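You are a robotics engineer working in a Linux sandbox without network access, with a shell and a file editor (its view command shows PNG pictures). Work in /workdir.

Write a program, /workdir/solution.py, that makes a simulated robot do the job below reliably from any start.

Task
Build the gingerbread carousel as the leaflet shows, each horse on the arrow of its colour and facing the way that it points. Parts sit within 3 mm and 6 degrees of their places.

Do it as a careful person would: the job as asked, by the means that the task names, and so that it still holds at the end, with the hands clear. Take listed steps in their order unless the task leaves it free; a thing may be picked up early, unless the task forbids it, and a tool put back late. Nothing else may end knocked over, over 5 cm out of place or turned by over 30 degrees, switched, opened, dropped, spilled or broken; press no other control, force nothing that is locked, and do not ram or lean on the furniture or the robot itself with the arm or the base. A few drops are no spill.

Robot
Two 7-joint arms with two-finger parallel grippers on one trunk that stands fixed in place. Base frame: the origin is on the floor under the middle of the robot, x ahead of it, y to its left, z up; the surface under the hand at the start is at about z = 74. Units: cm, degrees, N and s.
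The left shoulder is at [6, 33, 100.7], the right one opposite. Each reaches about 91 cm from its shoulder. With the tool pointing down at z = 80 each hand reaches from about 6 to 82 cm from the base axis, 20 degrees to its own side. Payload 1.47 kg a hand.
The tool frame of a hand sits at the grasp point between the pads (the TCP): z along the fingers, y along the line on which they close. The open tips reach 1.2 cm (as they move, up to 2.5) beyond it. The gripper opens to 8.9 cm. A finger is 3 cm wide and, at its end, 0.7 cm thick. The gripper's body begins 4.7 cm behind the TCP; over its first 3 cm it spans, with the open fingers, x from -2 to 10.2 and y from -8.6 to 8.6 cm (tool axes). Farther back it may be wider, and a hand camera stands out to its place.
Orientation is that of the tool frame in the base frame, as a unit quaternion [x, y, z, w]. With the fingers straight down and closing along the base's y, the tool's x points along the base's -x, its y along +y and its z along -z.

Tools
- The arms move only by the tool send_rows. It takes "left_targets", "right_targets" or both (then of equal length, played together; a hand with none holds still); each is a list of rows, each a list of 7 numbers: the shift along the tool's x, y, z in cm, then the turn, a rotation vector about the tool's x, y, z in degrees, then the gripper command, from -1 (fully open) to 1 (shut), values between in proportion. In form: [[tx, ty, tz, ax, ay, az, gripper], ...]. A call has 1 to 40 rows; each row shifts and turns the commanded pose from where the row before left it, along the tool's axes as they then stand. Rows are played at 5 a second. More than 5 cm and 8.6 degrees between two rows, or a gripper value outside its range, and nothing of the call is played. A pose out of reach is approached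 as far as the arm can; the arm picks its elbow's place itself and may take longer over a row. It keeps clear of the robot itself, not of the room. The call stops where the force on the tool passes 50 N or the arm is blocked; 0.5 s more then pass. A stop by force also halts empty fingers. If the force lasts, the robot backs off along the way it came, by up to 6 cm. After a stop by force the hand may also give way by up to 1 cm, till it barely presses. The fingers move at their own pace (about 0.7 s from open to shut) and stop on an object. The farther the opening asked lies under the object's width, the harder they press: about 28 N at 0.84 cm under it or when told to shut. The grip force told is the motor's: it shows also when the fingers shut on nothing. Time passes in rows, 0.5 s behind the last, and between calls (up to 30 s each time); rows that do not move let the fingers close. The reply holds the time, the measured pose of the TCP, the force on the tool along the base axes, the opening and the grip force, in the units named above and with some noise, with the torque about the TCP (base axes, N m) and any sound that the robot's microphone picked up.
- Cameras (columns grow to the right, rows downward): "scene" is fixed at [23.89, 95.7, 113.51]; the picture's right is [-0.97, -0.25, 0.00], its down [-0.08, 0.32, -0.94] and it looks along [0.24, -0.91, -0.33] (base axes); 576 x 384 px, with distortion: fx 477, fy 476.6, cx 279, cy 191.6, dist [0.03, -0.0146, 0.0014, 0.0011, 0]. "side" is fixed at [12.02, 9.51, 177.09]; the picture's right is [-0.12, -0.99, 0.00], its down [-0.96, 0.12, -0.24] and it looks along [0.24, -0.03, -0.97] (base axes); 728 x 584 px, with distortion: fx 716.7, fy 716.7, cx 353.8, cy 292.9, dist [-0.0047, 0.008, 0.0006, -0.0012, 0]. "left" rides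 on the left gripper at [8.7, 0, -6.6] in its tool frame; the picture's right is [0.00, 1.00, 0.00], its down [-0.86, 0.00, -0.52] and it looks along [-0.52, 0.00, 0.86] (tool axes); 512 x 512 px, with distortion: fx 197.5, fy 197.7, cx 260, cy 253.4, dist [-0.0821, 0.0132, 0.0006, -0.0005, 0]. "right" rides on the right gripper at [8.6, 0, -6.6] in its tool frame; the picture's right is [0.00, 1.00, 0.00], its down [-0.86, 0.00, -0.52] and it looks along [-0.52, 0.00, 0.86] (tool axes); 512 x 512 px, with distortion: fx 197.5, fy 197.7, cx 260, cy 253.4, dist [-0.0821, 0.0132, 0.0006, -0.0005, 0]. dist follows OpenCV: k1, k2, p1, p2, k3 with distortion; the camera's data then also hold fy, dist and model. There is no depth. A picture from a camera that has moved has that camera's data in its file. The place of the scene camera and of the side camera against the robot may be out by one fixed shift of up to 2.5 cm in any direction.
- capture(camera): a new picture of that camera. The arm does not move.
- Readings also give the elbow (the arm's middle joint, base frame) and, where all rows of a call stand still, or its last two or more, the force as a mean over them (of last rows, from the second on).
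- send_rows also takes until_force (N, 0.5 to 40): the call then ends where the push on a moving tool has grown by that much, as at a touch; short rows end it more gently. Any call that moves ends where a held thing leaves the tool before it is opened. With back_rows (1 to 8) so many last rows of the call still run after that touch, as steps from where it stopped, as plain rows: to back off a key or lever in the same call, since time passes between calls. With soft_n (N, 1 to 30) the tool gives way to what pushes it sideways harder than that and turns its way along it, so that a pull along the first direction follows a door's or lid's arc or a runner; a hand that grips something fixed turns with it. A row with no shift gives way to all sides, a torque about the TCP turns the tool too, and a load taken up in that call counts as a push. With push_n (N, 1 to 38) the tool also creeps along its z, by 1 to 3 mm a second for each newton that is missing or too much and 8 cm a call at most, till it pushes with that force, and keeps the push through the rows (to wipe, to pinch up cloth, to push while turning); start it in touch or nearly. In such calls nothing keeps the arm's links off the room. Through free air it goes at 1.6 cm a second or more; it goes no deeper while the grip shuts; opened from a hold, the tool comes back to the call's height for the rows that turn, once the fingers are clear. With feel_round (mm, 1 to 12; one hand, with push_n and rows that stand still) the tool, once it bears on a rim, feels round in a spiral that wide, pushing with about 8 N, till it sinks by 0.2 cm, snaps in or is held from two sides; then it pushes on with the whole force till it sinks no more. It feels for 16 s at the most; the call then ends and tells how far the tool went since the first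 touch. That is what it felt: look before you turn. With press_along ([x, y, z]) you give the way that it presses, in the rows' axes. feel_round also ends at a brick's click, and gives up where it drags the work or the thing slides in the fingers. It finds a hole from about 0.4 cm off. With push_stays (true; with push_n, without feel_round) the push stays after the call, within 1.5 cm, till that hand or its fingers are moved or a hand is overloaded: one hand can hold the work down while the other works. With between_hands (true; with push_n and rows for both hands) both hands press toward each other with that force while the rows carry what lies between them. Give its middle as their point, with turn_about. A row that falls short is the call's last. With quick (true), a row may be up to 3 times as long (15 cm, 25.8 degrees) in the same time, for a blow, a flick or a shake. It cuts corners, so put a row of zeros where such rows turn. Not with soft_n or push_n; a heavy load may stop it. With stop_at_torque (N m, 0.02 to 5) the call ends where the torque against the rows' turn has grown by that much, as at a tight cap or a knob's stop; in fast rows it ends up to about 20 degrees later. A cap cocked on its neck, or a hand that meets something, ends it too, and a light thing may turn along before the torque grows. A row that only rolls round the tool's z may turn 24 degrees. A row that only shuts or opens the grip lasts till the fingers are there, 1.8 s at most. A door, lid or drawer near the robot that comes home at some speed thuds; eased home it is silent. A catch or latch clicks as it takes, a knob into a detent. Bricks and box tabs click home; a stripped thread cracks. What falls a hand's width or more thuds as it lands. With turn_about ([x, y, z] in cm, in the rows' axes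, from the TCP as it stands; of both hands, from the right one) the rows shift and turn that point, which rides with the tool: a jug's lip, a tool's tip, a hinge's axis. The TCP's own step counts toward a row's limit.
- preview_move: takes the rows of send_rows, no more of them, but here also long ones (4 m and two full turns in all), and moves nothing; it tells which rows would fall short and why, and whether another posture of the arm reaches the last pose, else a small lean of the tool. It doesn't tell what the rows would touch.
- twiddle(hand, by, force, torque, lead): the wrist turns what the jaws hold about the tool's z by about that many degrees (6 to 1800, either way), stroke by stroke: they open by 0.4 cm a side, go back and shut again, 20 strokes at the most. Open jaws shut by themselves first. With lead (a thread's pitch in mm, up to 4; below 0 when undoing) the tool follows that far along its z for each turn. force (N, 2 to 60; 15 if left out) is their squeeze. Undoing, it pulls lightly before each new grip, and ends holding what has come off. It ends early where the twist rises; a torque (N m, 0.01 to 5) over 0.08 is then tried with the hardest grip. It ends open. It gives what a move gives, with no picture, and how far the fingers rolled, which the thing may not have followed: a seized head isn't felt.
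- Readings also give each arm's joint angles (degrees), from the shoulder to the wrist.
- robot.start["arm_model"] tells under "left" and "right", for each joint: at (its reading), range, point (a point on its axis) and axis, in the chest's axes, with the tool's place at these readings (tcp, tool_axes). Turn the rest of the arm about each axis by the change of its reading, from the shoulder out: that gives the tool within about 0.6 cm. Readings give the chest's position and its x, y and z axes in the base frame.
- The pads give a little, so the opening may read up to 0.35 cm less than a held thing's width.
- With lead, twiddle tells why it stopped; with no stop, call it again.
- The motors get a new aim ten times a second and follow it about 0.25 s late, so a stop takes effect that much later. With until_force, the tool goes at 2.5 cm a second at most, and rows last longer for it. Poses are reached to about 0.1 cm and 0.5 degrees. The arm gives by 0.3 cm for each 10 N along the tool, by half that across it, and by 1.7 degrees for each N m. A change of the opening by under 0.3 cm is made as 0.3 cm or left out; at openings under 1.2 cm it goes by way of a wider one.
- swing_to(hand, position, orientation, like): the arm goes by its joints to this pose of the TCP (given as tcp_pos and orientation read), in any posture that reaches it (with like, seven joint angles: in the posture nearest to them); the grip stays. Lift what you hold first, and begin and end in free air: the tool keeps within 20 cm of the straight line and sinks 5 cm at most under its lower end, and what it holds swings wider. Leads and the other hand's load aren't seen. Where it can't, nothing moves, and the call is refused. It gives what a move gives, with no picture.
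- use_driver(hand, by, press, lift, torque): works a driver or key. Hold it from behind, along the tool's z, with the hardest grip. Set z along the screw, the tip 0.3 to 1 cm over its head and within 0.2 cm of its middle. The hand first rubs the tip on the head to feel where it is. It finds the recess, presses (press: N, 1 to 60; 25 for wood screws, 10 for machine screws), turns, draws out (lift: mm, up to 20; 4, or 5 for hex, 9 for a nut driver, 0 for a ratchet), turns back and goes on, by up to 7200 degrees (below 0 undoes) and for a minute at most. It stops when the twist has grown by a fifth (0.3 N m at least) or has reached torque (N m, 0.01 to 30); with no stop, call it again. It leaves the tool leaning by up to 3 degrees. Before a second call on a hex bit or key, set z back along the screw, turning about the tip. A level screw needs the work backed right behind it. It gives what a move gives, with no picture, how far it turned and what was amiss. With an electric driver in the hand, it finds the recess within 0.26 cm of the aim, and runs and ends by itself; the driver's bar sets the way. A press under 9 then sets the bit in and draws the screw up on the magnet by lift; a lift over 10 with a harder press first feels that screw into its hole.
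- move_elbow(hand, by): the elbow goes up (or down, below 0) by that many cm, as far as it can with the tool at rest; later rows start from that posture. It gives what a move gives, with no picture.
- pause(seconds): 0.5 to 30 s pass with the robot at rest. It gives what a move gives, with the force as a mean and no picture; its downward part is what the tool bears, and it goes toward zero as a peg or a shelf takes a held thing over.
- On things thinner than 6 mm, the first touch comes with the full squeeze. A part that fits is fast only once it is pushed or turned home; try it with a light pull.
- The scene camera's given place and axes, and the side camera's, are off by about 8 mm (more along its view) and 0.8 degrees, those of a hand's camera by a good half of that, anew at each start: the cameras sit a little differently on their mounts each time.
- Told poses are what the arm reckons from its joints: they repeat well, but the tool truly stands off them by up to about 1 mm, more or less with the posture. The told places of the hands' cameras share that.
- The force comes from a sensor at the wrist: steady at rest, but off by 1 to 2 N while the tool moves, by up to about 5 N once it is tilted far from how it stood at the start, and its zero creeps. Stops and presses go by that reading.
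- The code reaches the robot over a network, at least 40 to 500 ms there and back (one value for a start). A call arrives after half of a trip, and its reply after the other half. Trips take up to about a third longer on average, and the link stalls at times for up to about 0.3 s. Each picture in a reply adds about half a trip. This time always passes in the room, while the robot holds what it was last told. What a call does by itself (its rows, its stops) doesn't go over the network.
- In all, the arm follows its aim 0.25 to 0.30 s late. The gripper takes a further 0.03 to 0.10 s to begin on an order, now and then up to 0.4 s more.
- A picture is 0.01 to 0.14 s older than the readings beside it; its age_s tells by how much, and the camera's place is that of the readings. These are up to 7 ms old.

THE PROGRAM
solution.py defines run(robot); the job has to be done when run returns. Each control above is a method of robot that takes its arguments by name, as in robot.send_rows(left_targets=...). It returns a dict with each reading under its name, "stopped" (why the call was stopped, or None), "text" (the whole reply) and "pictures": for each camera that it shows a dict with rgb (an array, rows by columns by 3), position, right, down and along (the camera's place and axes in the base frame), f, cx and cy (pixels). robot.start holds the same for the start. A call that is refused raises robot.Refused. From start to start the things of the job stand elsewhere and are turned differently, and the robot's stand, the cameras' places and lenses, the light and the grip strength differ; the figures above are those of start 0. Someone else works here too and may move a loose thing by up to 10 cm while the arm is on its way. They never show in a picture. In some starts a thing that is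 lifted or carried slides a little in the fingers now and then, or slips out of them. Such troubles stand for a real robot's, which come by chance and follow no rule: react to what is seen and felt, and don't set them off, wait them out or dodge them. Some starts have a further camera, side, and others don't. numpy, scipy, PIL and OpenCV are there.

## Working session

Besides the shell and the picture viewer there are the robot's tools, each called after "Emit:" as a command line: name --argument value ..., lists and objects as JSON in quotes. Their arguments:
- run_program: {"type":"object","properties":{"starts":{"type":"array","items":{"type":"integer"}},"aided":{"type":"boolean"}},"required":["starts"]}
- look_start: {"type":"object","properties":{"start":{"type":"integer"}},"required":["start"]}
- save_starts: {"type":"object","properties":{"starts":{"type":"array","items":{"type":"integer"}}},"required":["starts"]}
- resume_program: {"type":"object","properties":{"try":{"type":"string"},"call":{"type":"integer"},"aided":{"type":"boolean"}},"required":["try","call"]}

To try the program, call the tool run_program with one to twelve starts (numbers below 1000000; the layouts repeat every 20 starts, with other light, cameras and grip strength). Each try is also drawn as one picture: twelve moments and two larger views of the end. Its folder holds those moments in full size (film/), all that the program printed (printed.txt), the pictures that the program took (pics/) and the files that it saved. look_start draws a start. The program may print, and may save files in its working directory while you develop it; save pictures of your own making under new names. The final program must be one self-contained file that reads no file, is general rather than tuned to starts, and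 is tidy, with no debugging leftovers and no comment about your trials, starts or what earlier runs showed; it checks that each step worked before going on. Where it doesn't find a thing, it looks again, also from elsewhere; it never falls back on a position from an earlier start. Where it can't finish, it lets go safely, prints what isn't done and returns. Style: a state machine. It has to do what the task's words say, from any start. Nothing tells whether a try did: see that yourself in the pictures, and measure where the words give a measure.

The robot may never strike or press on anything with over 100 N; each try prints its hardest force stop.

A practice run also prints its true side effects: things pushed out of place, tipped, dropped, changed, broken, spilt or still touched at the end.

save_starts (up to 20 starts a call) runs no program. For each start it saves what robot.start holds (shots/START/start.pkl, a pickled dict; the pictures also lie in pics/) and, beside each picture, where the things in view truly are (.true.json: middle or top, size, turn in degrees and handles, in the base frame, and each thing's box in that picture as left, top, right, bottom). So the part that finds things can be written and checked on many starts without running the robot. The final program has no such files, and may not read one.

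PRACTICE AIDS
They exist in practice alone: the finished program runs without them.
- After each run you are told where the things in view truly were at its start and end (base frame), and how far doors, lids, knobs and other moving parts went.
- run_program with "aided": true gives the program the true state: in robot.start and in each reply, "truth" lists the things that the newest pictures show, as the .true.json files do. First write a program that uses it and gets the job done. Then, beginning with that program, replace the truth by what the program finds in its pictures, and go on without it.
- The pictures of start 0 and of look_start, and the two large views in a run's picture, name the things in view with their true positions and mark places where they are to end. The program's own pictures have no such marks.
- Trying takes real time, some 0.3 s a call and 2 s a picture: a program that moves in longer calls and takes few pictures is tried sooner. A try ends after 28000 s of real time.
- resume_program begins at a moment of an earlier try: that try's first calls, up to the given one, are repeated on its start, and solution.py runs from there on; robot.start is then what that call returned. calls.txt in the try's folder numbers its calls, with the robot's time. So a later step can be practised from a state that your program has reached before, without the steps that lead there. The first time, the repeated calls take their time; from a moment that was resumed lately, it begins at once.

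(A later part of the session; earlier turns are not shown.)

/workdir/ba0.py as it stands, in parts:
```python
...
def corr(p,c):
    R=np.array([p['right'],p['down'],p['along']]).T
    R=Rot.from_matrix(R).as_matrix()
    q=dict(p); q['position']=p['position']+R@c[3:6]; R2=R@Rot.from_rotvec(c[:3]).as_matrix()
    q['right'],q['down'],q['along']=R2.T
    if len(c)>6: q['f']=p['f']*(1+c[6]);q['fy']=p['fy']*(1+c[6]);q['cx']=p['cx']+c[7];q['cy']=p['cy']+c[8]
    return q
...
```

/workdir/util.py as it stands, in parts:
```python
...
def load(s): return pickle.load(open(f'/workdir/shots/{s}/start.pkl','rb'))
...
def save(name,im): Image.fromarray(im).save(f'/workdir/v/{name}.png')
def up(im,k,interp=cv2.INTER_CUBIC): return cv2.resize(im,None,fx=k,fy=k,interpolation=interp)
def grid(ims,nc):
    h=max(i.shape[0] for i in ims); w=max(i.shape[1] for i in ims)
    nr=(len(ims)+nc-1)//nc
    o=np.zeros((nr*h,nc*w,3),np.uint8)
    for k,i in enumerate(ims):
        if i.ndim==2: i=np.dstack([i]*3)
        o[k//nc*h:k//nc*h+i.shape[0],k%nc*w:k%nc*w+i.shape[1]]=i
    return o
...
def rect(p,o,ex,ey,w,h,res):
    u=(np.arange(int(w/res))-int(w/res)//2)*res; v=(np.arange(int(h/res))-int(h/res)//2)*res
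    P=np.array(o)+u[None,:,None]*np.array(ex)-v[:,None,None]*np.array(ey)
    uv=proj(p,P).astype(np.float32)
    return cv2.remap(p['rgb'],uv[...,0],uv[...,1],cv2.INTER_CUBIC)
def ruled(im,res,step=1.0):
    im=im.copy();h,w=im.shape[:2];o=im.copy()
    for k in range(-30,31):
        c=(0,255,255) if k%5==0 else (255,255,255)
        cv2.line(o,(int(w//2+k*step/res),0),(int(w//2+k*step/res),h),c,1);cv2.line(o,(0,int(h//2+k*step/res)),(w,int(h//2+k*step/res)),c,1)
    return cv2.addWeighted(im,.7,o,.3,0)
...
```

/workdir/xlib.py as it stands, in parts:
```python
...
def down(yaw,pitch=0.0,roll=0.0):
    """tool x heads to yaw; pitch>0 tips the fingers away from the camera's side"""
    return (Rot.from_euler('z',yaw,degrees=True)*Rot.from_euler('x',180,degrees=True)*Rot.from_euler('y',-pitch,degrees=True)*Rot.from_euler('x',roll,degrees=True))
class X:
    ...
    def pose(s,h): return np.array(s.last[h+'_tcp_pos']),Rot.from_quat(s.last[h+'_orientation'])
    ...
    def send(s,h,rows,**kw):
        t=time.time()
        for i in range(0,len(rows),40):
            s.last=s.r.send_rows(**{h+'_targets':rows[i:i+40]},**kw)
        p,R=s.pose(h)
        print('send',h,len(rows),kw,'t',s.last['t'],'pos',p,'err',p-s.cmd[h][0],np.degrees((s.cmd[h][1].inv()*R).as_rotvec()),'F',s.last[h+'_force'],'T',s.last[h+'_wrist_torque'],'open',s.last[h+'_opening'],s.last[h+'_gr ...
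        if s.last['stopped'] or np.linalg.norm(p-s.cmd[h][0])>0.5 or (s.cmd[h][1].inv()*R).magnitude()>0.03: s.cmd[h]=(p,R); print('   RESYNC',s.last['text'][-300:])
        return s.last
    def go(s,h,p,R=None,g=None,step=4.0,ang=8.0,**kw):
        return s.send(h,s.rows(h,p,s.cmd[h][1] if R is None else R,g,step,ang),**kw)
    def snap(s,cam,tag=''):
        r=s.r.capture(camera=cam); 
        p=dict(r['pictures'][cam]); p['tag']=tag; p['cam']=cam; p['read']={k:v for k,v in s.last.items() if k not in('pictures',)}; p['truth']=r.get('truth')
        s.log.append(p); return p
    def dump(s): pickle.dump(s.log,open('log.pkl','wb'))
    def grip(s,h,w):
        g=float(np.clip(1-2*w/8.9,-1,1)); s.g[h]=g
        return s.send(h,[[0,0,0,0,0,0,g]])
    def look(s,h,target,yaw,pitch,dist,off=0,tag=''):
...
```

```bash
cd /workdir
cat > t.py <<'E'
from ba0 import *
L=pickle.load(open('runs/003_start0/log.pkl','rb')); C=pickle.load(open('cal1.pkl','rb'))
cl=np.array([0,0,0,0.05,-0.03,-0.145])
def Q(i): p=L[i]; return corr(p,C['right'][18:] if p['cam']=='right' else cl)
r=0.0125
a=rect(Q(35),[44,-8,99],[1,0,0],[0,0,1],3,7,r)
b=rect(Q(19),[32.4,39,78.5],[1,0,0],[0,0,1],7,7,r)
p=Q(21); c=rect(p,[33.7,29.5,85],[-.64,.77,0],[0,0,1],5,7,r)
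d=rect(Q(37),[36.7,-4,80],[1,0,0],[0,1,0],4,7,r)
save('a',np.hstack([ruled(i,r) for i in (a,b,c,d)]))
E
python t.py
```

```text
(no output)
```

View /workdir/v/a.png

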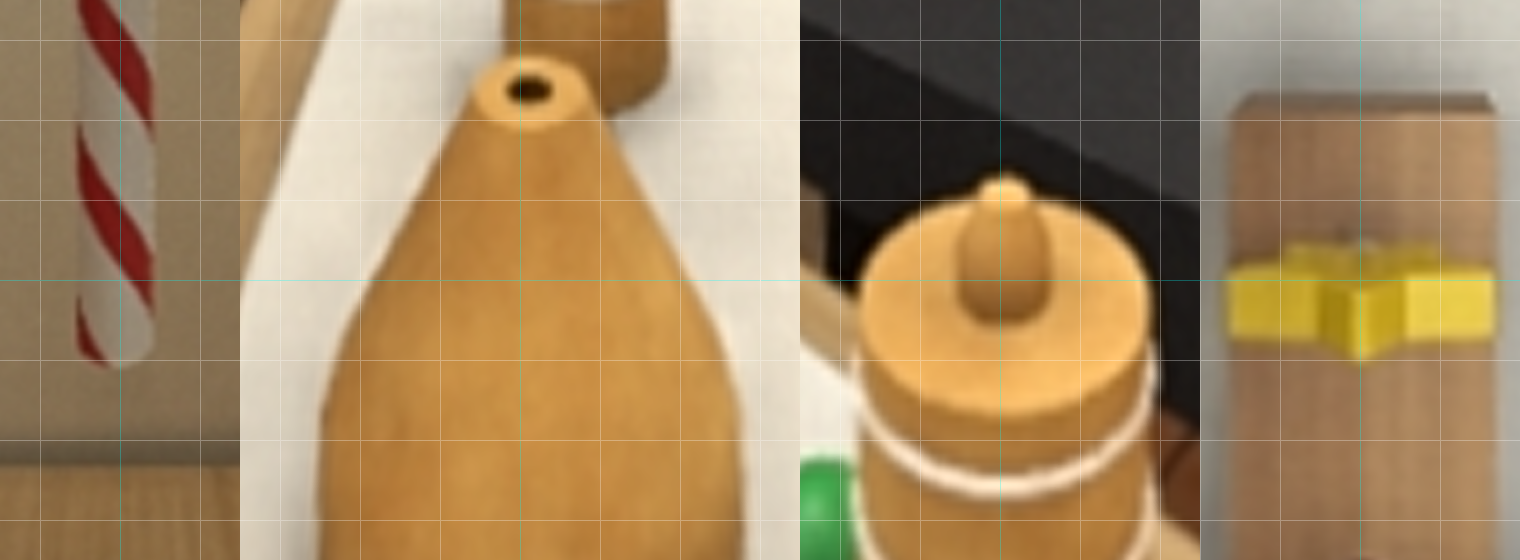

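```bash
cd /workdir; cat >> xlib.py <<'E'
from scipy.optimize import least_squares
def chain(m,q):
    R=np.eye(3);t=np.zeros(3);pts=[]
    ax=np.array(m['axis']);ax/=np.linalg.norm(ax,axis=1,keepdims=True)
    rs=Rot.from_rotvec(ax*np.radians(np.array(q)-m['at'])[:,None]).as_matrix()
    for pt,r in zip(np.array(m['point']),rs):
        pts.append(R@pt+t); t=t+R@(pt-r@pt); R=R@r
    pts.append(R@m['tcp']+t)
    return np.array(pts)+[0,0,100.7],R@np.array(m['tool_axes']).T
def posture(m,h,p,R):
    sg=1 if h=='right' else -1
    head=np.degrees(np.arctan2(p[1]+33*sg,p[0]-6)); yaw=np.degrees(np.arctan2(*R.apply([1,0,0])[1::-1]))
    w=lambda a:(a+180)%360-180
    q0=np.array([sg*head,0,0,115,0,65,np.clip(sg*w(head-yaw),-165,165)])
    lo,hi=np.array(m['range']).T+[[4],[-4]]; lo[0],hi[0]=-85,85
    def f(q):
        pts,Rq=chain(m,q)
        return np.r_[pts[-1]-p,30*(R.inv()*Rot.from_matrix(Rq)).as_rotvec(),.002*(q[0]-sg*head),.002*q[2],.15*max(0,-30-pts[3,1])]
    s=least_squares(f,np.clip(q0,lo+1,hi-1),bounds=(lo,hi))
    return s.x,np.linalg.norm(s.fun[:6]),chain(m,s.x)[0]
def swing(s,h,p,R):
    q,e,pts=posture(s.r.start['arm_model'][h],h,np.array(p,float),R);t=time.time();t0=s.last['t']
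    s.last=s.r.swing_to(hand=h,position=list(map(float,p)),orientation=R.as_quat().tolist(),like=q.tolist())
    s.cmd[h]=(np.array(p,float),R);pp,RR=s.pose(h)
    print('swing',h,'dt',round(s.last['t']-t0,1),'pos',pp,'err',pp-p,np.degrees((R.inv()*RR).as_rotvec()),'want',q.round(0),round(e,2),'j',s.last[h+'_joint angles'],'elb',s.last[h+'_elbow'],'open',s.last[h+'_opening'],s.last['stopped'],round(time.time()-t,1))
X.swing=swing
def slook(s,h,target,yaw,pitch,dist,off=0,tag=''):
    R=down(yaw,pitch); a=np.radians(31.2-off); d=R.apply([-np.sin(a),0,np.cos(a)])
    s.swing(h,np.array(target)-d*dist-R.apply([8.7,0,-6.6]),R); return s.snap(h,tag)
X.slook=slook
E
python - <<'E'
s=open('/workdir/xlib.py').read()
s=s.replace("""'T',s.last[h+'_wrist_torque'],""","").replace("""'j',s.last[h+'_joint angles'],'stop',s.last['stopped'],list(s.last.get('pictures',{})),round(time.time()-t,1))""","""'elb',s.last[h+'_elbow'][1],(s.last['stopped'] or '')[:70],[l for l in s.last['text'].split('\\n') if 'sound' in l or 'heard' in l])""").replace("; print('   RESYNC',s.last['text'][-300:])","")
s=s.replace("return s.send(h,[[0,0,0,0,0,0,g]])","print('ask',w,end=' ');return s.send(h,[[0,0,0,0,0,0,g]])")
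open('/workdir/xlib.py','w').write(s)
E
cat > e3.py <<'E'
def run(robot):
    x=X(robot)
    try: body(x)
    finally: x.dump()
def body(x):
    x.swing('left',[44,30,104],down(90))
    P=np.array([44,-8,104.])
    x.grip('right',3)
    x.swing('right',[51.2,-4.6,92],down(0))
    # precision
    for k in range(6): x.go('right',x.cmd['right'][0]+[0,0,-0.3])
    for k in range(6): x.go('right',x.cmd['right'][0]+[0.03,0.03,-0.3])
    for k in range(4): x.go('right',x.cmd['right'][0]+[-0.03,-0.03,-0.3],step=0.1)
    x.go('right',[51.2,-4.6,80.4]); 
    for w in (1.5,1.0,0.9,0.85,0.8):
        x.grip('right',w)
        if w<1.2 and w>0.8: x.grip('right',1.5)
    x.snap('right','horse shut')
    x.go('right',[51.2,-4.6,88],step=2); x.snap('right','horse held'); x.swing('right',P,down(0)); x.snap('right','horse held')
    x.slook('left',P+[0,0,-2],90,75,16,16,'horse side')
    x.go('right',P,down(60)); x.snap('left','horse');x.go('right',P,down(90)); x.snap('left','horse')
    x.swing('left',[44,30,104],down(90))
    x.swing('right',[51.2,-4.6,90],down(0)); x.go('right',[51.2,-4.6,82.4]); x.snap('right','horse over rack'); x.go('right',[51.2,-4.6,80.2],step=0.2,until_force=2)
    for w in (0.75,0.7,0.6,0.5,0.4,0.3,0.2):
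        x.grip('right',1.6); x.grip('right',w)
        if x.last['right_opening']>0.95: break
    x.snap('right','horse squeezed')
    x.grip('right',3); x.go('right',[51.2,-4.6,95])
    # star
    x.swing('right',[36.7,-4,95],down(0)); x.snap('right','star');  x.go('right',[36.7,-4,81.8],until_force=3); x.snap('right','star')
    for w in (1.5,0.85,1.5,0.75): x.grip('right',w)
    x.go('right',[36.7,-4,90],step=2); x.snap('right','star held'); x.swing('right',P,down(0)); x.slook('left',P+[0,0,-2],90,75,16,16,'star side')
    x.swing('left',[44,30,104],down(90))
    x.swing('right',[36.7,-4,92],down(0)); x.go('right',[36.7,-4,85]); x.go('right',[36.7,-4,81.7],step=.3,until_force=2); x.grip('right',3); x.go('right',[36.7,-4,95])
    x.swing('right',[44,-22,104],down(0))
    # left hand parts, right observes
    P=np.array([44,12,106.])
    for name,p,z,o,ws in [('gum',[31.5,13],76.9,4,(2.7,2.3,2.7,2.2)),('cone',[32.2,39],77.3,7,(5.6,5.1,5.6,5.0,5.6,4.9)),('col',[33.7,29.5],83.2,6,(4.2,3.6,4.2,3.5)),('roof',[48.2,43],78.4,6,(4.2,3.6,4.2,3.5))]:
        x.grip('left',o)
        x.swing('left',[*p,93],down(0)); x.snap('left',name+' hover'); x.go('left',[*p,z+3]); x.go('left',[*p,z],until_force=3); x.snap('left',name+' open')
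        z=x.cmd['left'][0][2]
        for w in ws: x.grip('left',w)
        x.go('left',[*p,z+4],step=1); x.snap('left',name+' held'); x.go('left',[*p,98]); x.swing('left',P,down(0)); x.snap('left',name+' held')
        dz={'col':-5,'gum':-.5,'cone':-1,'roof':-2}[name]
        x.slook('right',P+[0,0,dz],-90,80,25 if name=='roof' else 18,21,name+' side')
        x.go('left',P,down(0,0,40)); x.snap('right',name+' under'); x.go('left',P,down(0))
        x.swing('right',[44,-22,104],down(0))
        x.swing('left',[*p,98],down(0)); x.go('left',[*p,z+1]); x.go('left',[*p,z-.2],step=.2,until_force=2); x.grip('left',o); x.go('left',[*p,93])
E
cat xlib.py e3.py > solution.py; python - <<'E'
exec(open('/workdir/xlib.py').read())
import sys; sys.path.insert(0,'/workdir')
from util import load
M=load(0)['arm_model']
print(down(0,0,40).apply([0,0,1]))
for h,p,R in [('right',[36.7,-17.8,90],down(0)),('right',[31.5,-4.3,90],down(0)),('right',[31.5,-22.7,104],down(0)),('right',[44,20,85],down(198)),('left',[26,28,78],down(0)),('right',[44,3,112],down(-90,80)),('left',[44,-3,111],down(90,75))]:
    t=time.time();q,e,pts=posture(M[h],h,np.array(p,float),R); print(h,p,q,e,pts[3],time.time()-t)
E
```

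```text
[ 0.    0.64 -0.77]
right [36.7, -17.8, 90] [ -3.38 -22.39  29.03 148.06  13.48  52.53  15.49] 0.0001108768325200844 [ -0.75 -30.05 129.54] 0.034104347229003906
right [31.5, -4.3, 90] [  7.49 -14.68  39.88 140.47  11.99  51.52  38.91] 0.0006102728224611216 [  2.07 -30.12 130.07] 0.03841829299926758
right [31.5, -22.7, 104] [ -4.53 -43.59  18.62 139.22  12.82  83.01   7.6 ] 8.16977506234016e-05 [-10.41 -30.02 125.36] 0.02498149871826172
right [44, 20, 85] [  54.36   42.55   -0.     75.13    0.01   62.32 -143.64] 4.741756511230746e-09 [ 19.8  -13.75 118.74] 0.02657294273376465
left [26, 28, 78] [ 55.   -46.99 -62.22 177.   -59.82  48.45  51.45] 0.006186420467413817 [ -1.54  51.84 122.48] 0.04422950744628906
right [44, 3, 112] [-11.48 -11.49  30.17 130.14  95.19  72.22  61.53] 0.0009594102834104314 [  5.17 -30.14 130.32] 0.04411482810974121
left [44, -3, 111] [ 33.95 -10.21 -10.36 129.23  86.02  61.35  64.64] 7.791904838756251e-05 [  6.42  33.84 130.45] 0.03205752372741699
```

```bash
cd /workdir; sed -i 's/down(0,0,40)/down(0,0,-40)/' e3.py; cat xlib.py e3.py > solution.py
```

```text
(no output)
```

Emit:
run_program --starts '[0]' --aided true

```text
start 0: the program ran to its end; ended at 272 s after 187 calls; force stops 0; side effects: horse blue broken; ginger cone broken; picture: runs/004_start0/film.png
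truly, at the start (base frame, cm): gingerbread base middle [48.2, 13.0, 76.9], turned -90.0 degrees; pink gingerbread horse middle [51.2, -20.2, 79.0], turned 180.0 degrees; blue gingerbread horse middle [51.2, -4.6, 79.0], turned 0.0 degrees; green gingerbread horse middle [51.2, -25.4, 79.0], turned 0.0 degrees; yellow gingerbread horse middle [51.2, -9.8, 79.0], turned 180.0 degrees; purple gingerbread horse middle [51.2, -15.0, 79.0], turned 0.0 degrees; wafer column middle [33.7, 29.5, 80.8], turned -90.0 degrees; candy stick middle [36.7, -8.6, 82.6], turned -90.0 degrees; gumdrop middle [31.5, 23.4, 76.5], turned -90.0 degrees; candy stick middle [36.7, -13.2, 82.6], turned -90.0 degrees; gumdrop middle [31.5, 18.2, 76.5], turned -90.0 degrees; candy stick middle [36.7, -17.8, 82.6], turned -90.0 degrees; gumdrop middle [31.5, 13.0, 76.5], turned -90.0 degrees; candy stick middle [36.7, -22.4, 82.6], turned -90.0 degrees; gumdrop middle [31.5, 7.8, 76.5], turned -90.0 degrees; candy stick middle [36.7, -27.0, 82.6], turned -90.0 degrees
truly, at the end (base frame, cm): gingerbread base middle [48.2, 13.0, 76.9], turned -90.0 degrees; pink gingerbread horse middle [51.2, -20.2, 79.0], turned 180.0 degrees; blue gingerbread horse middle [-775.0, 425.0, -5997.0], turned 1.0 degrees; green gingerbread horse middle [51.2, -25.4, 79.0], turned 0.0 degrees; yellow gingerbread horse middle [51.2, -9.8, 79.0], turned 180.0 degrees; purple gingerbread horse middle [51.2, -15.0, 79.0], turned 0.0 degrees; wafer column middle [33.8, 29.5, 80.8], turned -90.0 degrees; candy stick middle [36.8, -9.0, 82.6], turned -91.0 degrees; gumdrop middle [31.5, 23.4, 76.5], turned -90.0 degrees; candy stick middle [36.7, -13.2, 82.6], turned -90.0 degrees; gumdrop middle [31.5, 18.2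, 76.5], turned -90.0 degrees; candy stick middle [36.7, -17.8, 82.6], turned -90.0 degrees; gumdrop middle [31.5, 12.9, 76.5], turned -90.0 degrees; candy stick middle [36.7, -22.4, 82.6], turned -90.0 degrees; gumdrop middle [31.5, 7.8, 76.5], turned -90.0 degrees; candy stick middle [36.7, -27.0, 82.6], turned -90.0 degrees
 1 {} t 240.6 pos [48.19 42.98 78.48] err [-0.01 -0.02  0.08] [-0.23  0.   -0.11] F [0.5, -0.8, 1.0] open 3.84 7.7 elb 35.39  []
ask 4.2 send left 1 {} t 242.1 pos [48.19 42.98 78.44] err [-0.01 -0.02  0.04] [-0.23  0.   -0.11] F [0.4, -0.6, 0.6] open 4.24 0.0 elb 35.39  []
ask 3.5 send left 1 {} t 243.6 pos [48.19 42.99 78.48] err [-0.01 -0.01  0.08] [ 0.   -0.11 -0.11] F [0.6, -0.7, 0.6] open 3.79 11.7 elb 35.39  []
send left 4 {} t 246.0 pos [48.22 42.99 82.38] err [ 0.02 -0.01 -0.02] [ 0.   -0.11 -0.11] F [0.6, -0.2, -1.2] open 3.79 10.0 elb 34.89  []
send left 4 {} t 248.1 pos [48.21 42.94 97.94] err [ 0.01 -0.06 -0.06] [ 0.   -0.11 -0.11] F [0.4, -0.5, -1.3] open 3.79 10.0 elb 33.52  []
swing left dt 2.7 pos [ 44.03  12.07 105.95] err [ 0.03  0.07 -0.05] [ 0.    0.   -0.23] want [ 29.  -9.  -0. 111.   0.  78.  29.] 0.0 j [27.4, -8.8, 1.3, 111.2, 0.2, 77.6, 28.8] elb [6.6, 32.6, 130.49] open 3.79 None 3.7
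swing right dt 3.1 pos [ 44.03  -5.01 111.31] err [ 0.03 -0.02 -0.02] [-0.06  0.04  0.05] want [-19. -15.  24. 134.  89.  84.  60.] 0.0 j [-15.7, -14.3, 21.2, 134.3, 88.2, 83.3, 59.9] elb [4.11, -30.51, 130.31] open 3.0 None 3.9
send left 5 {} t 256.1 pos [ 43.99  12.05 105.95] err [-0.01  0.05 -0.05] [ 0.23 -0.04  0.11] F [-0.5, -1.1, -2.2] open 3.79 10.3 elb 36.19  []
send left 5 {} t 259.1 pos [ 44.    11.97 105.99] err [ 0.   -0.03 -0.01] [ 0.    0.   -0.11] F [0.3, -0.5, -1.2] open 3.79 10.1 elb 32.49  []
swing right dt 2.7 pos [ 44.03 -22.04 104.  ] err [ 0.03 -0.04  0.  ] [ 0.   -0.    0.34] want [-11. -18.  24. 121.   7.  75.  10.] 0.0 j [-13.2, -18.0, 25.3, 121.3, 7.9, 75.2, 9.2] elb [2.1, -29.8, 130.0] open 3.0 None 4.0
swing left dt 2.6 pos [48.18 42.91 97.92] err [-0.02 -0.09 -0.08] [ 0.   -0.11 -0.  ] want [-13.  -7.  -0. 123.   0.  64. -13.] 0.0 j [-12.7, -7.2, -0.5, 122.8, -0.1, 64.5, -13.2] elb [7.51, 33.41, 130.41] open 3.79 None 3.6
send left 5 {} t 266.3 pos [48.24 42.91 79.43] err [ 0.04 -0.09  0.03] [0. 0. 0.] F [0.2, -0.4, -0.9] open 3.79 10.5 elb 35.32  []
send left 7 {'until_force': 2} t 268.5 pos [48.19 42.92 78.49] err [-0.01 -0.08  0.29] [ 0.   -0.11 -0.  ] F [0.7, -0.4, 0.4] open 3.79 10.6 elb 35.5 stopped in row 7 (left hand): the force on the tool changed by as much []
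ask 6 send left 1 {} t 269.7 pos [48.19 42.92 78.49] err [0. 0. 0.] [0. 0. 0.] F [0.7, -0.3, 0.6] open 5.96 0.1 elb 35.5  []
send left 4 {} t 271.4 pos [48.24 43.05 93.02] err [0.04 0.05 0.02] [0.   0.11 0.  ] F [0.6, -0.3, 0.4] open 5.96 0.0 elb 33.7  []
```

```bash
cd /workdir; python - <<'E'
import re
for i,l in enumerate(open('runs/004_start0/printed.txt')):
    l=l.rstrip()
    l=re.sub(r' +',' ',l); l=re.sub(r'\(.{4,5} hand\): the force.*ch','F',l); l=re.sub(r' elb [-\d.]+','',l).replace('[]','').replace('{}','')
    if l.startswith('swing'):
        l=re.sub(r'want.*','',l)
        if i>50: continue
    elif l.startswith('ask'): l=re.sub(r'send.*F \[','F[',l)
    elif i>40 and 'until' not in l: continue
    else: l=re.sub(r' t [\d.]+','',l).replace('send ','')
    print(i,l[:170])
E
```

```text
0 swing left dt 2.8 pos [ 43.98 29.99 103.97] err [-0.02 -0.01 -0.03] [0.08 0.08 0.16] 
1 ask 3 F[0.0, -0.1, 0.0] open 2.95 0.0 
2 swing right dt 4.6 pos [51.25 -4.62 92.06] err [ 0.05 -0.02 0.06] [-0.11 -0.11 -0.23] 
3 right 1  pos [51.23 -4.63 91.73] err [ 0.03 -0.03 0.03] [-0.11 -0.11 -0.23] F [0.2, 0.0, -0.2] open 2.95 0.0 
4 right 1  pos [51.24 -4.64 91.42] err [ 0.04 -0.04 0.02] [-0.11 -0.11 -0.23] F [-0.1, -0.1, 0.0] open 2.95 0.1 
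5 right 1  pos [51.23 -4.61 91.09] err [ 0.03 -0.01 -0.01] [-0.11 -0.11 -0.23] F [-0.1, -0.1, -0.2] open 2.95 0.1 
6 right 1  pos [51.21 -4.63 90.77] err [ 0.01 -0.03 -0.03] [-0.11 -0.11 -0.23] F [-0.2, -0.1, 0.0] open 2.95 0.1 
7 right 1  pos [51.2 -4.63 90.49] err [ 0. -0.03 -0.01] [-0.11 -0.11 -0.23] F [-0.2, 0.0, 0.3] open 2.95 0.1 
8 right 1  pos [51.22 -4.6 90.19] err [ 0.02 0. -0.01] [-0.11 -0.11 -0.23] F [-0.1, 0.0, -0.1] open 2.95 0.1 
9 right 1  pos [51.25 -4.61 89.89] err [ 0.02 -0.04 -0.01] [-0.11 -0.11 -0.23] F [-0.1, 0.1, 0.2] open 2.95 0.1 
10 right 1  pos [51.2 -4.49 89.59] err [-0.06 0.05 -0.01] [-0.11 -0.11 -0.23] F [0.1, -0.1, 0.0] open 2.95 0.0 
11 right 1  pos [51.34 -4.49 89.32] err [0.05 0.02 0.02] [-0.11 -0.11 -0.23] F [0.1, 0.1, 0.0] open 2.95 0.0 
12 right 1  pos [51.33 -4.49 88.99] err [ 0.01 -0.01 -0.01] [-0.11 -0.11 -0.23] F [-0.2, -0.1, -0.3] open 2.95 0.1 
13 right 1  pos [51.33 -4.47 88.69] err [-0.02 -0.02 -0.01] [-0.11 -0.11 -0.23] F [0.1, -0.1, 0.2] open 2.95 0.0 
14 right 1  pos [51.35 -4.45 88.4 ] err [-0.03 -0.03 -0. ] [-0.11 -0.11 -0.23] F [-0.1, 0.1, -0.1] open 2.95 0.0 
15 right 4  pos [51.33 -4.46 88.11] err [-0.02 -0.01 0.01] [-0.11 -0.11 -0.23] F [-0.2, -0.2, 0.2] open 2.95 0.1 
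16 right 4  pos [51.35 -4.51 87.83] err [ 0.03 -0.03 0.03] [-0.11 -0.11 -0.23] F [-0.1, 0.0, -0.1] open 2.95 0.1 
17 right 4  pos [51.26 -4.51 87.55] err [-0.03 -0. 0.05] [-0.11 -0.11 -0.23] F [-0.2, 0.0, -0.1] open 2.95 0.0 
18 right 4  pos [51.2 -4.61 87.29] err [-0.06 -0.07 0.09] [-0.11 -0.11 -0.23] F [-0.1, 0.2, 0.0] open 2.95 0.0 
19 right 2  pos [51.22 -4.66 80.47] err [ 0.02 -0.06 0.07] [-0.11 -0.11 -0.23] F [0.1, 0.1, 0.0] open 2.95 0.1 
20 ask 1.5 F[-0.3, -0.1, 0.0] open 1.48 0.1 
21 ask 1.0 F[-0.2, -0.1, -0.3] open 0.96 0.2 
22 ask 1.5 F[-0.2, 0.2, -0.2] open 1.44 0.0 
23 ask 0.9 F[-0.2, 0.1, 0.0] open 0.92 0.0 
24 ask 1.5 F[0.0, 0.1, -0.1] open 1.51 0.0 
25 ask 0.85 F[-0.1, 0.0, -0.2] open 0.84 0.4 
26 ask 1.5 F[0.1, 0.1, -0.1] open 1.56 0.0 
27 ask 0.8 F[-0.2, 0.2, -0.1] open 0.89 0.1 
28 right 4  pos [51.22 -4.64 88.08] err [ 0.02 -0.04 0.08] [ 0. 0. -0.23] F [0.1, 0.2, -0.2] open 0.92 17.0 
29 swing right dt 2.1 pos [ 43.96 -8.04 104.01] err [-0.04 -0.04 0.01] [ 0.11 0.11 -0.11] 
30 swing left dt 3.1 pos [ 43.97 -0.63 108.57] err [-0.03 -0. -0.07] [0.05 0.11 0.06] 
31 right 8  pos [ 44.05 -7.94 104.06] err [0.05 0.06 0.06] [0.14 0.21 0.1 ] F [-0.1, -0.6, 0.3] open 0.92 17.0 
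32 right 4  pos [ 44. -8.02 103.98] err [ 0. -0.02 -0.02] [-0.08 -0.24 -0.32] F [0.1, 0.1, -0.3] open 0.92 16.9 
33 swing left dt 3.1 pos [ 43.99 30.03 104. ] err [-0.01 0.03 0. ] [-0.08 -0.08 0.16] 
34 swing right dt 2.8 pos [51.22 -4.63 89.99] err [ 0.02 -0.03 -0.01] [ 0. -0.11 -0. ] 
35 right 2  pos [51.21 -4.58 82.37] err [ 0.01 0.02 -0.03] [-0.11 -0.11 -0.11] F [0.1, -0.2, -0.5] open 1.12 22.3 ['heard: crash']
36 right 12 {'until_force': 2} pos [51.19 -4.59 81.51] err [-0.01 0.01 1.31] [-0.11 -0.11 -0.11] F [-0.2, -0.1, -0.3] open 1.12 17.4 stopped in row 7 Fanged by as muc 
37 ask 1.6 F[-0.1, 0.1, -0.2] open 1.6 0.0 
38 ask 0.75 F[0.0, 0.1, 0.5] open 0.84 0.2 
39 ask 1.6 F[-0.3, 0.4, 1.1] open 1.63 0.2 
40 ask 0.7 F[-0.3, 0.3, 2.4] open 0.72 0.0 
41 ask 1.6 F[0.0, 0.2, -0.1] open 1.6 0.0 
42 ask 0.6 F[-0.5, 0.1, 2.7] open 0.6 0.0 
43 ask 1.6 F[-0.4, 0.7, 1.8] open 1.6 0.4 
44 ask 0.5 F[-0.5, 0.3, 3.0] open 0.0 9.0 
45 ask 1.6 F[0.0, 0.7, 2.3] open 1.56 0.2 
46 ask 0.4 F[-0.8, 0.5, 3.3] open 0.0 0.1 
47 ask 1.6 F[-0.2, 0.7, 2.8] open 1.6 0.1 
48 ask 0.3 F[0.7, -0.1, 3.2] open 0.04 0.1 
49 ask 1.6 F[-0.2, 0.7, 2.4] open 1.6 0.8 
50 ask 0.2 F[0.1, 0.3, 2.8] open 0.16 0.1 
51 ask 3 F[-0.1, 0.0, -0.1] open 3.0 0.1 
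54 right 4 {'until_force': 3} pos [36.72 -4.03 85.3 ] err [ 0.02 -0.03 3.5 ] [ 0. -0. 0.11] F [-0.1, -0.1, 1.1] open 3.0 0.5 stopped in row 4 Fanged by as muc 
55 ask 1.5 F[-0.2, -0.1, 1.0] open 1.48 0.1 
56 ask 0.85 F[-0.2, -0.3, 1.6] open 0.79 0.0 
57 ask 1.5 F[-0.1, -0.1, 1.1] open 1.48 0.1 
58 ask 0.75 F[-0.2, -0.3, 1.7] open 0.79 0.1 
65 right 11 {'until_force': 2} pos [36.69 -3.94 84.96] err [-0.01 0.06 3.26] [-0.23 0.11 0.11] F [-0.1, 0.2, -0.1] open 0.79 0.1 stopped in row 2 Fanged by as muc 
66 ask 3 F[-0.3, 0.2, 0.0] open 3.0 0.1 
69 ask 4 F[0.4, 0.0, 0.4] open 4.04 0.0 
72 left 1 {'until_force': 3} pos [31.47 12.95 77.71] err [-0.03 -0.05 0.81] [ 0.11 -0.11 0.11] F [-0.5, -0.1, 1.6] open 4.04 0.3 stopped in row 1 F 
73 ask 2.7 F[0.9, 1.2, 3.1] open 2.76 0.7 
74 ask 2.3 F[0.2, 0.5, 3.5] open 2.23 0.0 
75 ask 2.7 F[0.3, 0.5, 3.3] open 2.59 0.0 
76 ask 2.2 F[0.7, 1.9, 3.9] open 2.23 1.2 
86 left 7 {'until_force': 2} pos [31.5 12.98 77.82] err [ 0. -0.02 0.31] [ 0.11 0.11 -0.11] F [0.2, 0.0, 0.8] open 2.23 0.8 stopped in row 7 F 
87 ask 4 F[0.3, -0.2, 0.4] open 3.96 0.1 
89 ask 7 F[0.5, -0.4, 0.0] open 6.96 0.1 
92 left 1 {'until_force': 3} pos [32.2 38.97 77.26] err [ 0. -0.03 -0.04] [-0.23 0. -0.11] F [0.4, -0.2, 0.4] open 6.96 0.1 
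93 ask 5.6 F[-0.8, 0.5, 5.2] open 5.56 0.9 
94 ask 5.1 F[-0.6, -2.6, 10.5] open 4.96 3.0 ['heard: crash']
95 ask 5.6 F[0.7, -0.3, 0.2] open 5.56 0.0 
96 ask 5.0 F[0.5, -0.3, 1.2] open 4.99 0.3 
97 ask 5.6 F[0.8, -0.5, 0.0] open 5.59 0.0 
98 ask 4.9 F[0.8, -0.7, 1.5] open 4.88 0.3 
108 left 7 {'until_force': 2} pos [32.2 39. 77.84] err [0. 0. 0.74] [-0.23 0. -0.11] F [0.3, -0.6, 0.9] open 4.88 0.0 stopped in row 5 F 
109 ask 7 F[0.4, -0.4, 0.3] open 7.0 0.0 
111 ask 6 F[0.7, -0.3, 0.2] open 6.0 0.0 
114 left 1 {'until_force': 3} pos [33.63 29.55 83.25] err [-0.07 0.05 0.05] [ 0. 0.11 -0.11] F [0.2, -0.5, 0.1] open 6.0 0.1 
115 ask 4.2 F[0.2, -0.5, 0.2] open 4.2 0.1 
116 ask 3.6 F[0.2, -0.5, 0.1] open 3.6 0.1 
117 ask 4.2 F[0.3, -0.5, 0.2] open 4.2 0.0 
118 ask 3.5 F[0.2, -0.6, 0.3] open 3.6 2.1 
128 left 7 {'until_force': 2} pos [33.68 29.48 83.21] err [-0.02 -0.02 0.21] [-0.11 0.11 -0.11] F [0.4, -0.6, -0.1] open 3.6 2.0 stopped in row 7 F 
129 ask 6 F[0.5, -0.6, 0.3] open 5.96 0.1 
131 ask 6 F[0.4, -0.2, 0.2] open 5.96 0.0 
134 left 1 {'until_force': 3} pos [48.19 42.98 78.44] err [-0.01 -0.02 0.04] [-0.34 0. -0.11] F [0.5, -0.4, 0.3] open 5.96 0.0 
135 ask 4.2 F[0.5, -0.4, 0.4] open 4.15 0.1 
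136 ask 3.6 F[0.5, -0.8, 1.0] open 3.84 7.7 
137 ask 4.2 F[0.4, -0.6, 0.6] open 4.24 0.0 
138 ask 3.5 F[0.6, -0.7, 0.6] open 3.79 11.7 
148 left 7 {'until_force': 2} pos [48.19 42.92 78.49] err [-0.01 -0.08 0.29] [ 0. -0.11 -0. ] F [0.7, -0.4, 0.4] open 3.79 10.6 stopped in row 7 F 
149 ask 6 F[0.7, -0.3, 0.6] open 5.96 0.1 
```

```bash
cd /workdir; python -c "
from util import *
L=pickle.load(open('runs/004_start0/log.pkl','rb'))
print([(i,p['tag']) for i,p in enumerate(L)])
I=[i for i,p in enumerate(L) if 'side' in p['tag'] or 'under' in p['tag']]
save('a',grid([up(cv2.rotate(L[i]['rgb'],cv2.ROTATE_180)[190:440,125:375],1.5) for i in I],5))
"
```

```text
[(0, 'horse shut'), (1, 'horse held'), (2, 'horse held'), (3, 'horse side'), (4, 'horse'), (5, 'horse'), (6, 'horse over rack'), (7, 'horse squeezed'), (8, 'star'), (9, 'star'), (10, 'star held'), (11, 'star side'), (12, 'gum hover'), (13, 'gum open'), (14, 'gum held'), (15, 'gum held'), (16, 'gum side'), (17, 'gum under'), (18, 'cone hover'), (19, 'cone open'), (20, 'cone held'), (21, 'cone held'), (22, 'cone side'), (23, 'cone under'), (24, 'col hover'), (25, 'col open'), (26, 'col held'), (27, 'col held'), (28, 'col side'), (29, 'col under'), (30, 'roof hover'), (31, 'roof open'), (32, 'roof held'), (33, 'roof held'), (34, 'roof side'), (35, 'roof under')]
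```

View /workdir/v/a.png

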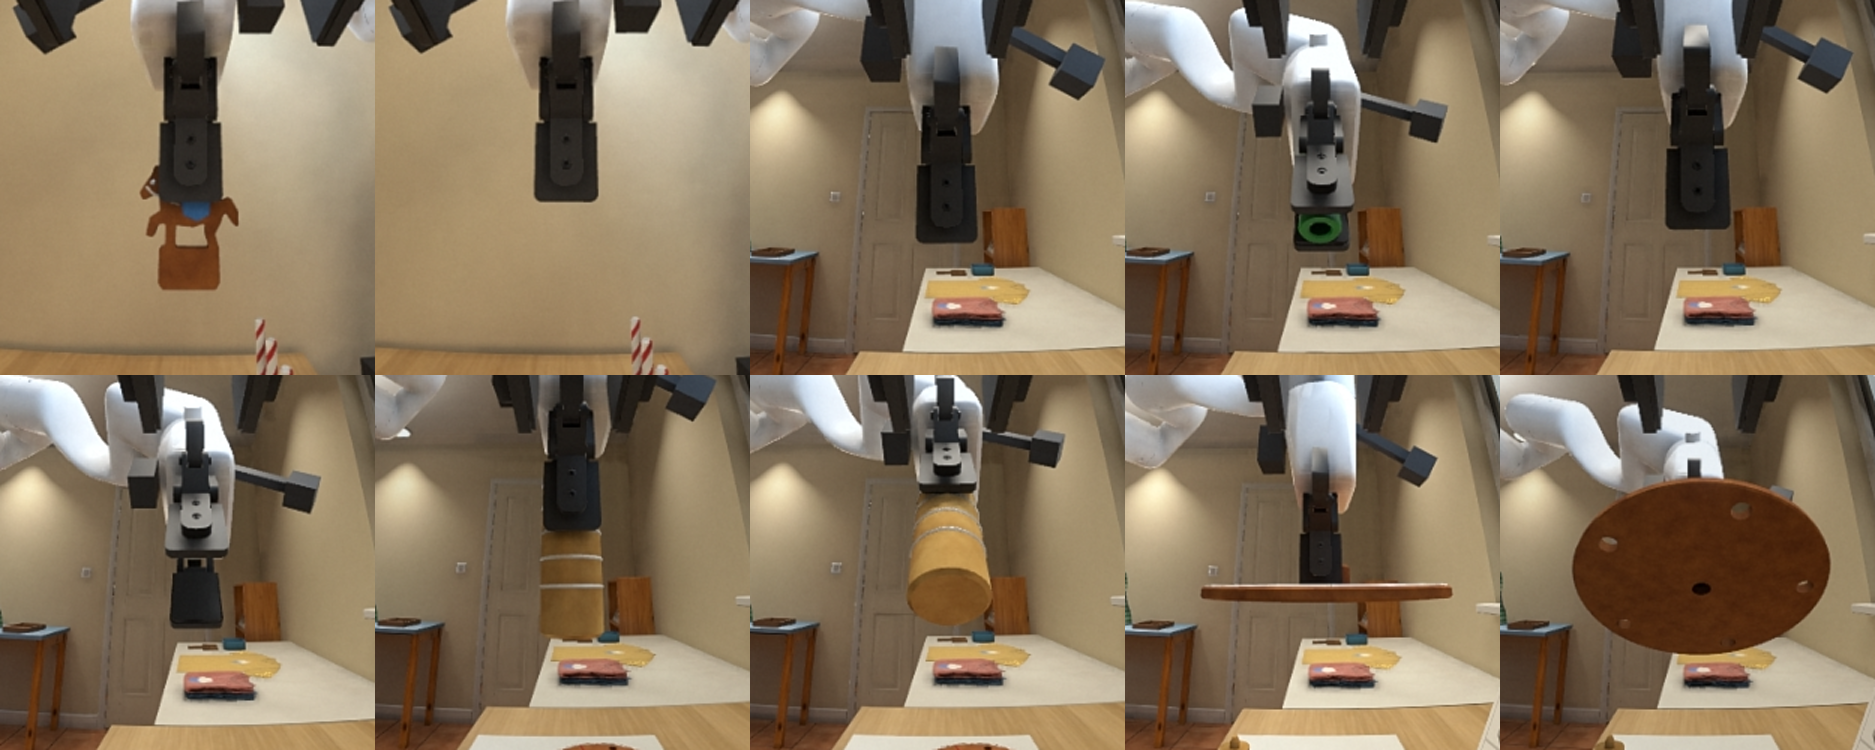

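```bash
cd /workdir
cat > t.py <<'E'
from ba0 import *
L=pickle.load(open('runs/004_start0/log.pkl','rb')); C=pickle.load(open('cal1.pkl','rb'))
cl=np.array([0,0,0,0.05,-0.03,-0.145])
def Q(i): p=L[i]; return corr(p,C['right'][18:] if p['cam']=='right' else cl)
r=0.0125
a=rect(Q(3),[44,-7.55,102],[1,0,0],[0,0,1],7,7,r)
b=rect(Q(28),[44,12,101],[1,0,0],[0,0,1],5,7,r)
R=Rot.from_euler('x',-40,degrees=True)
c=rect(Q(17),np.array([44,12,106])+R.apply([0,0,-2.3]),[1,0,0],R.apply([0,1,0]),4,7,r)
d=rect(Q(34),[52,12,103],[1,0,0],[0,0,1],6,7,r)
e=np.hstack([ruled(i,r) for i in (a,b,c,d)])
f=np.hstack([up(L[i]['rgb'][150:374,180:340],2.5) for i in (0,2,6,19)]+[np.zeros((560,160,3),np.uint8)])
save('a',np.vstack([e,f]))
E
python t.py
```

```text
(no output)
```

View /workdir/v/a.png

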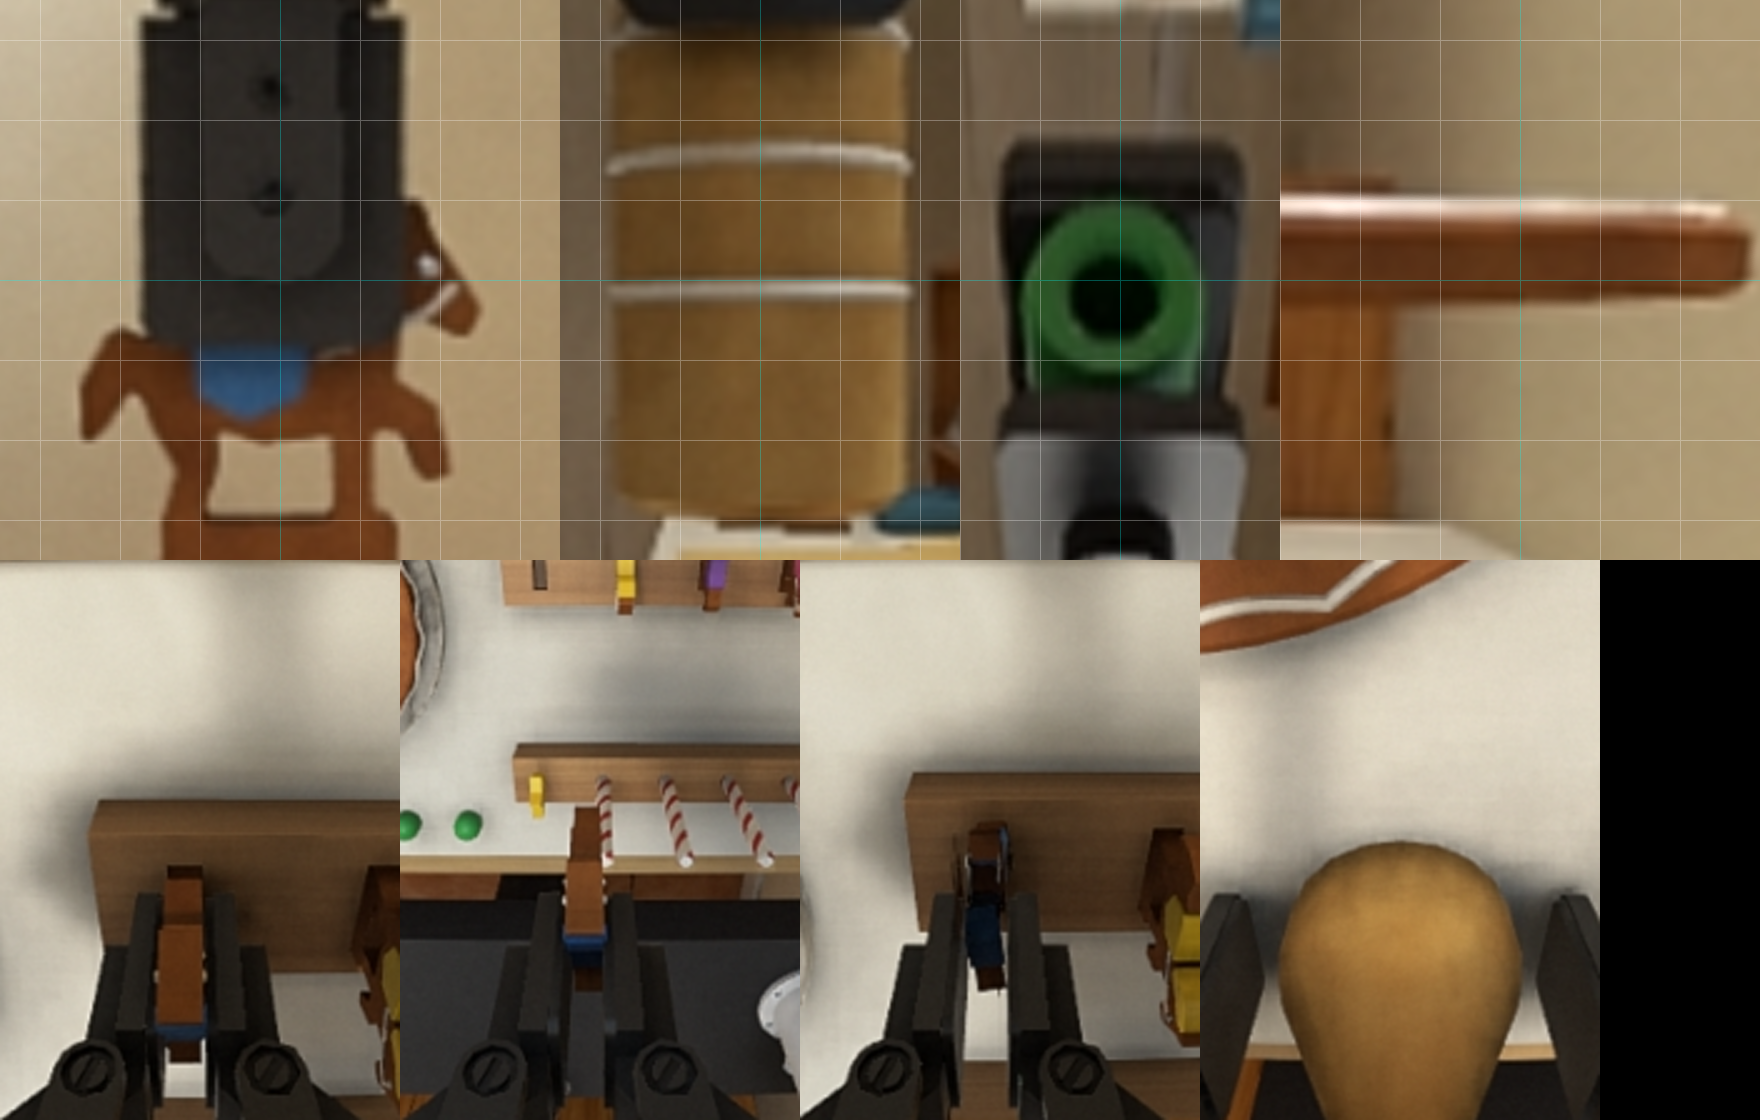

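```bash
cd /workdir; cat > e4.py <<'E'
def run(robot):
    x=X(robot)
    try: body(x)
    finally: x.dump()
def body(x):
    T=x.r.start['truth']; B=np.array(T[0]['centre']); 
    g=[t for t in T if t['name'].startswith('green')][0]['centre']; c=[t for t in T if t['name'].startswith('wafer')][0]['centre']
    a=np.arctan2(c[1]-g[1],c[0]-g[0])-np.arctan2(54.9,-17.5)
    def W(dx,dy): return (B+Rot.from_euler('z',a).apply([dx,dy,0]))[:2]
    D=down(np.degrees(a))
    def seq(h,w,wide):
        out=[]
        def note(r): x.last=r; out.append((r[h+'_opening'],r[h+'_grip_force'])+(('CRASH',) if 'crash' in r['text'] else ()))
        G=lambda w:[[0,0,0,0,0,0,1-2*w/8.9]]
        x.r.send_rows(**{h+'_targets':G(wide)})
        note(x.r.send_rows(**{h+'_targets':G(w)})); note(x.r.pause(seconds=0.5)); note(x.r.send_rows(**{h+'_targets':G(w)*3}))
        x.g[h]=1-2*w/8.9
        print('GRIP',w,out); return any(len(o)>2 for o in out),out[-1][1]
    P=np.array([44,-8,104.])
    x.swing('left',[44,30,104],down(90)); x.grip('right',2.5)
    print('horse'); p=W(3,-17.6); x.swing('right',[*p,90],D); x.go('right',[*p,82.0])
    shown=False
    for w in (0.9,0.85,0.8,0.75,0.7,0.65,0.6):
        br,f=seq('right',w,1.6)
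        if br: break
        if f>4 and not shown:
            shown=True
            x.go('right',[*p,88],step=1); x.snap('right','horse held'); x.swing('right',P,down(0)); x.snap('right','horse held')
            x.slook('left',P+[0,0,-3],90,75,16,16,'horse side'); x.go('right',P,down(90)); x.snap('left','horse edge')
            x.swing('left',[44,30,104],down(90))
            x.swing('right',[*p,90],D); x.go('right',[*p,84.5],until_force=2); x.snap('right','horse over rack'); x.go('right',[*p,81.8],step=0.2,until_force=2)
    x.grip('right',2.5); x.go('right',[*p,92])
    print('star'); p=W(-11.5,-17); D9=D
    x.swing('right',[*W(-11.5,-21.6),94],D); x.go('right',[*W(-11.5,-21.6),87]);
    for w in (0.95,0.9,0.85,0.8,0.7):
        br,f=seq('right',w,1.6)
    x.go('right',[*W(-11.5,-21.6),100],step=2); x.swing('right',P+[0,0,6],down(0)); x.slook('left',P+[0,0,-4.2],90,75,14,21,'stick side'); x.swing('left',[44,30,104],down(90))
    x.swing('right',[*W(-7,-30),95],D); x.go('right',[*W(-7,-30),85.7],until_force=2); x.grip('right',2.5); x.go('right',[*W(-7,-30),95])
    x.swing('right',[*p,92],D); x.snap('right','star'); x.go('right',[*p,82.3],until_force=3); x.snap('right','star')
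    shown=False
    for w in (0.9,0.8,0.7,0.65,0.6):
        br,f=seq('right',w,1.6)
        if br: break
        if f>4 and not shown:
            shown=True
            x.go('right',[*p,92],step=1); x.snap('right','star held'); x.swing('right',P,down(0)); x.slook('left',P+[0,0,-3],90,75,15,16,'star side')
            x.swing('left',[44,30,104],down(90))
            x.swing('right',[*p,92],D); x.go('right',[*p,85],until_force=2); x.go('right',[*p,82.2],step=.3,until_force=2)
    x.grip('right',2.5); x.go('right',[*p,92])
    x.swing('right',[44,-22,104],down(0))
    P=np.array([44,12,106.])
    for name,p,z,o,ws in [('cone',W(-16,26),78.1,6.6,(5.4,5.3,5.2,5.1,5.0,4.9,4.8)),('gum',W(-16.7,0),78.2,3.6,(2.3,2.2,2.1,2.0,1.9)),('col',W(-14.5,16.5),84.2,5,(3.6,3.5,3.4,3.3,3.2,3.1,3.0)),('roof',W(0,30),78.8,5.4,(3.9,3.8,3.7,3.6,3.5,3.4,3.3,3.2))]:
        print(name); x.grip('left',o)
        x.swing('left',[*p,93],D); x.snap('left',name+' hover'); x.go('left',[*p,z+3]); x.go('left',[*p,z],until_force=3); x.snap('left',name+' open')
        shown=name!='cone'
        for w in ws:
            br,f=seq('left',w,o-.6)
            if br: break
            if f>1.5 and not shown:
                shown=True
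                x.go('left',[*p,z+4],step=1); x.snap('left',name+' held'); x.go('left',[*p,98]); x.swing('left',P,down(0)); x.snap('left',name+' held')
                x.slook('right',P+[0,0,-1],-90,80,18,21,name+' side')
                x.go('left',P,down(0,0,-40)); x.snap('right',name+' under'); x.go('left',P,down(0))
                x.swing('right',[44,-22,104],down(0))
                x.swing('left',[*p,98],D); x.go('left',[*p,z+2]); x.go('left',[*p,z-.2],step=.2,until_force=2)
        x.grip('left',o); x.go('left',[*p,93]); x.snap('left',name+' after')
E
cat xlib.py e4.py > solution.py
```

```text
(no output)
```

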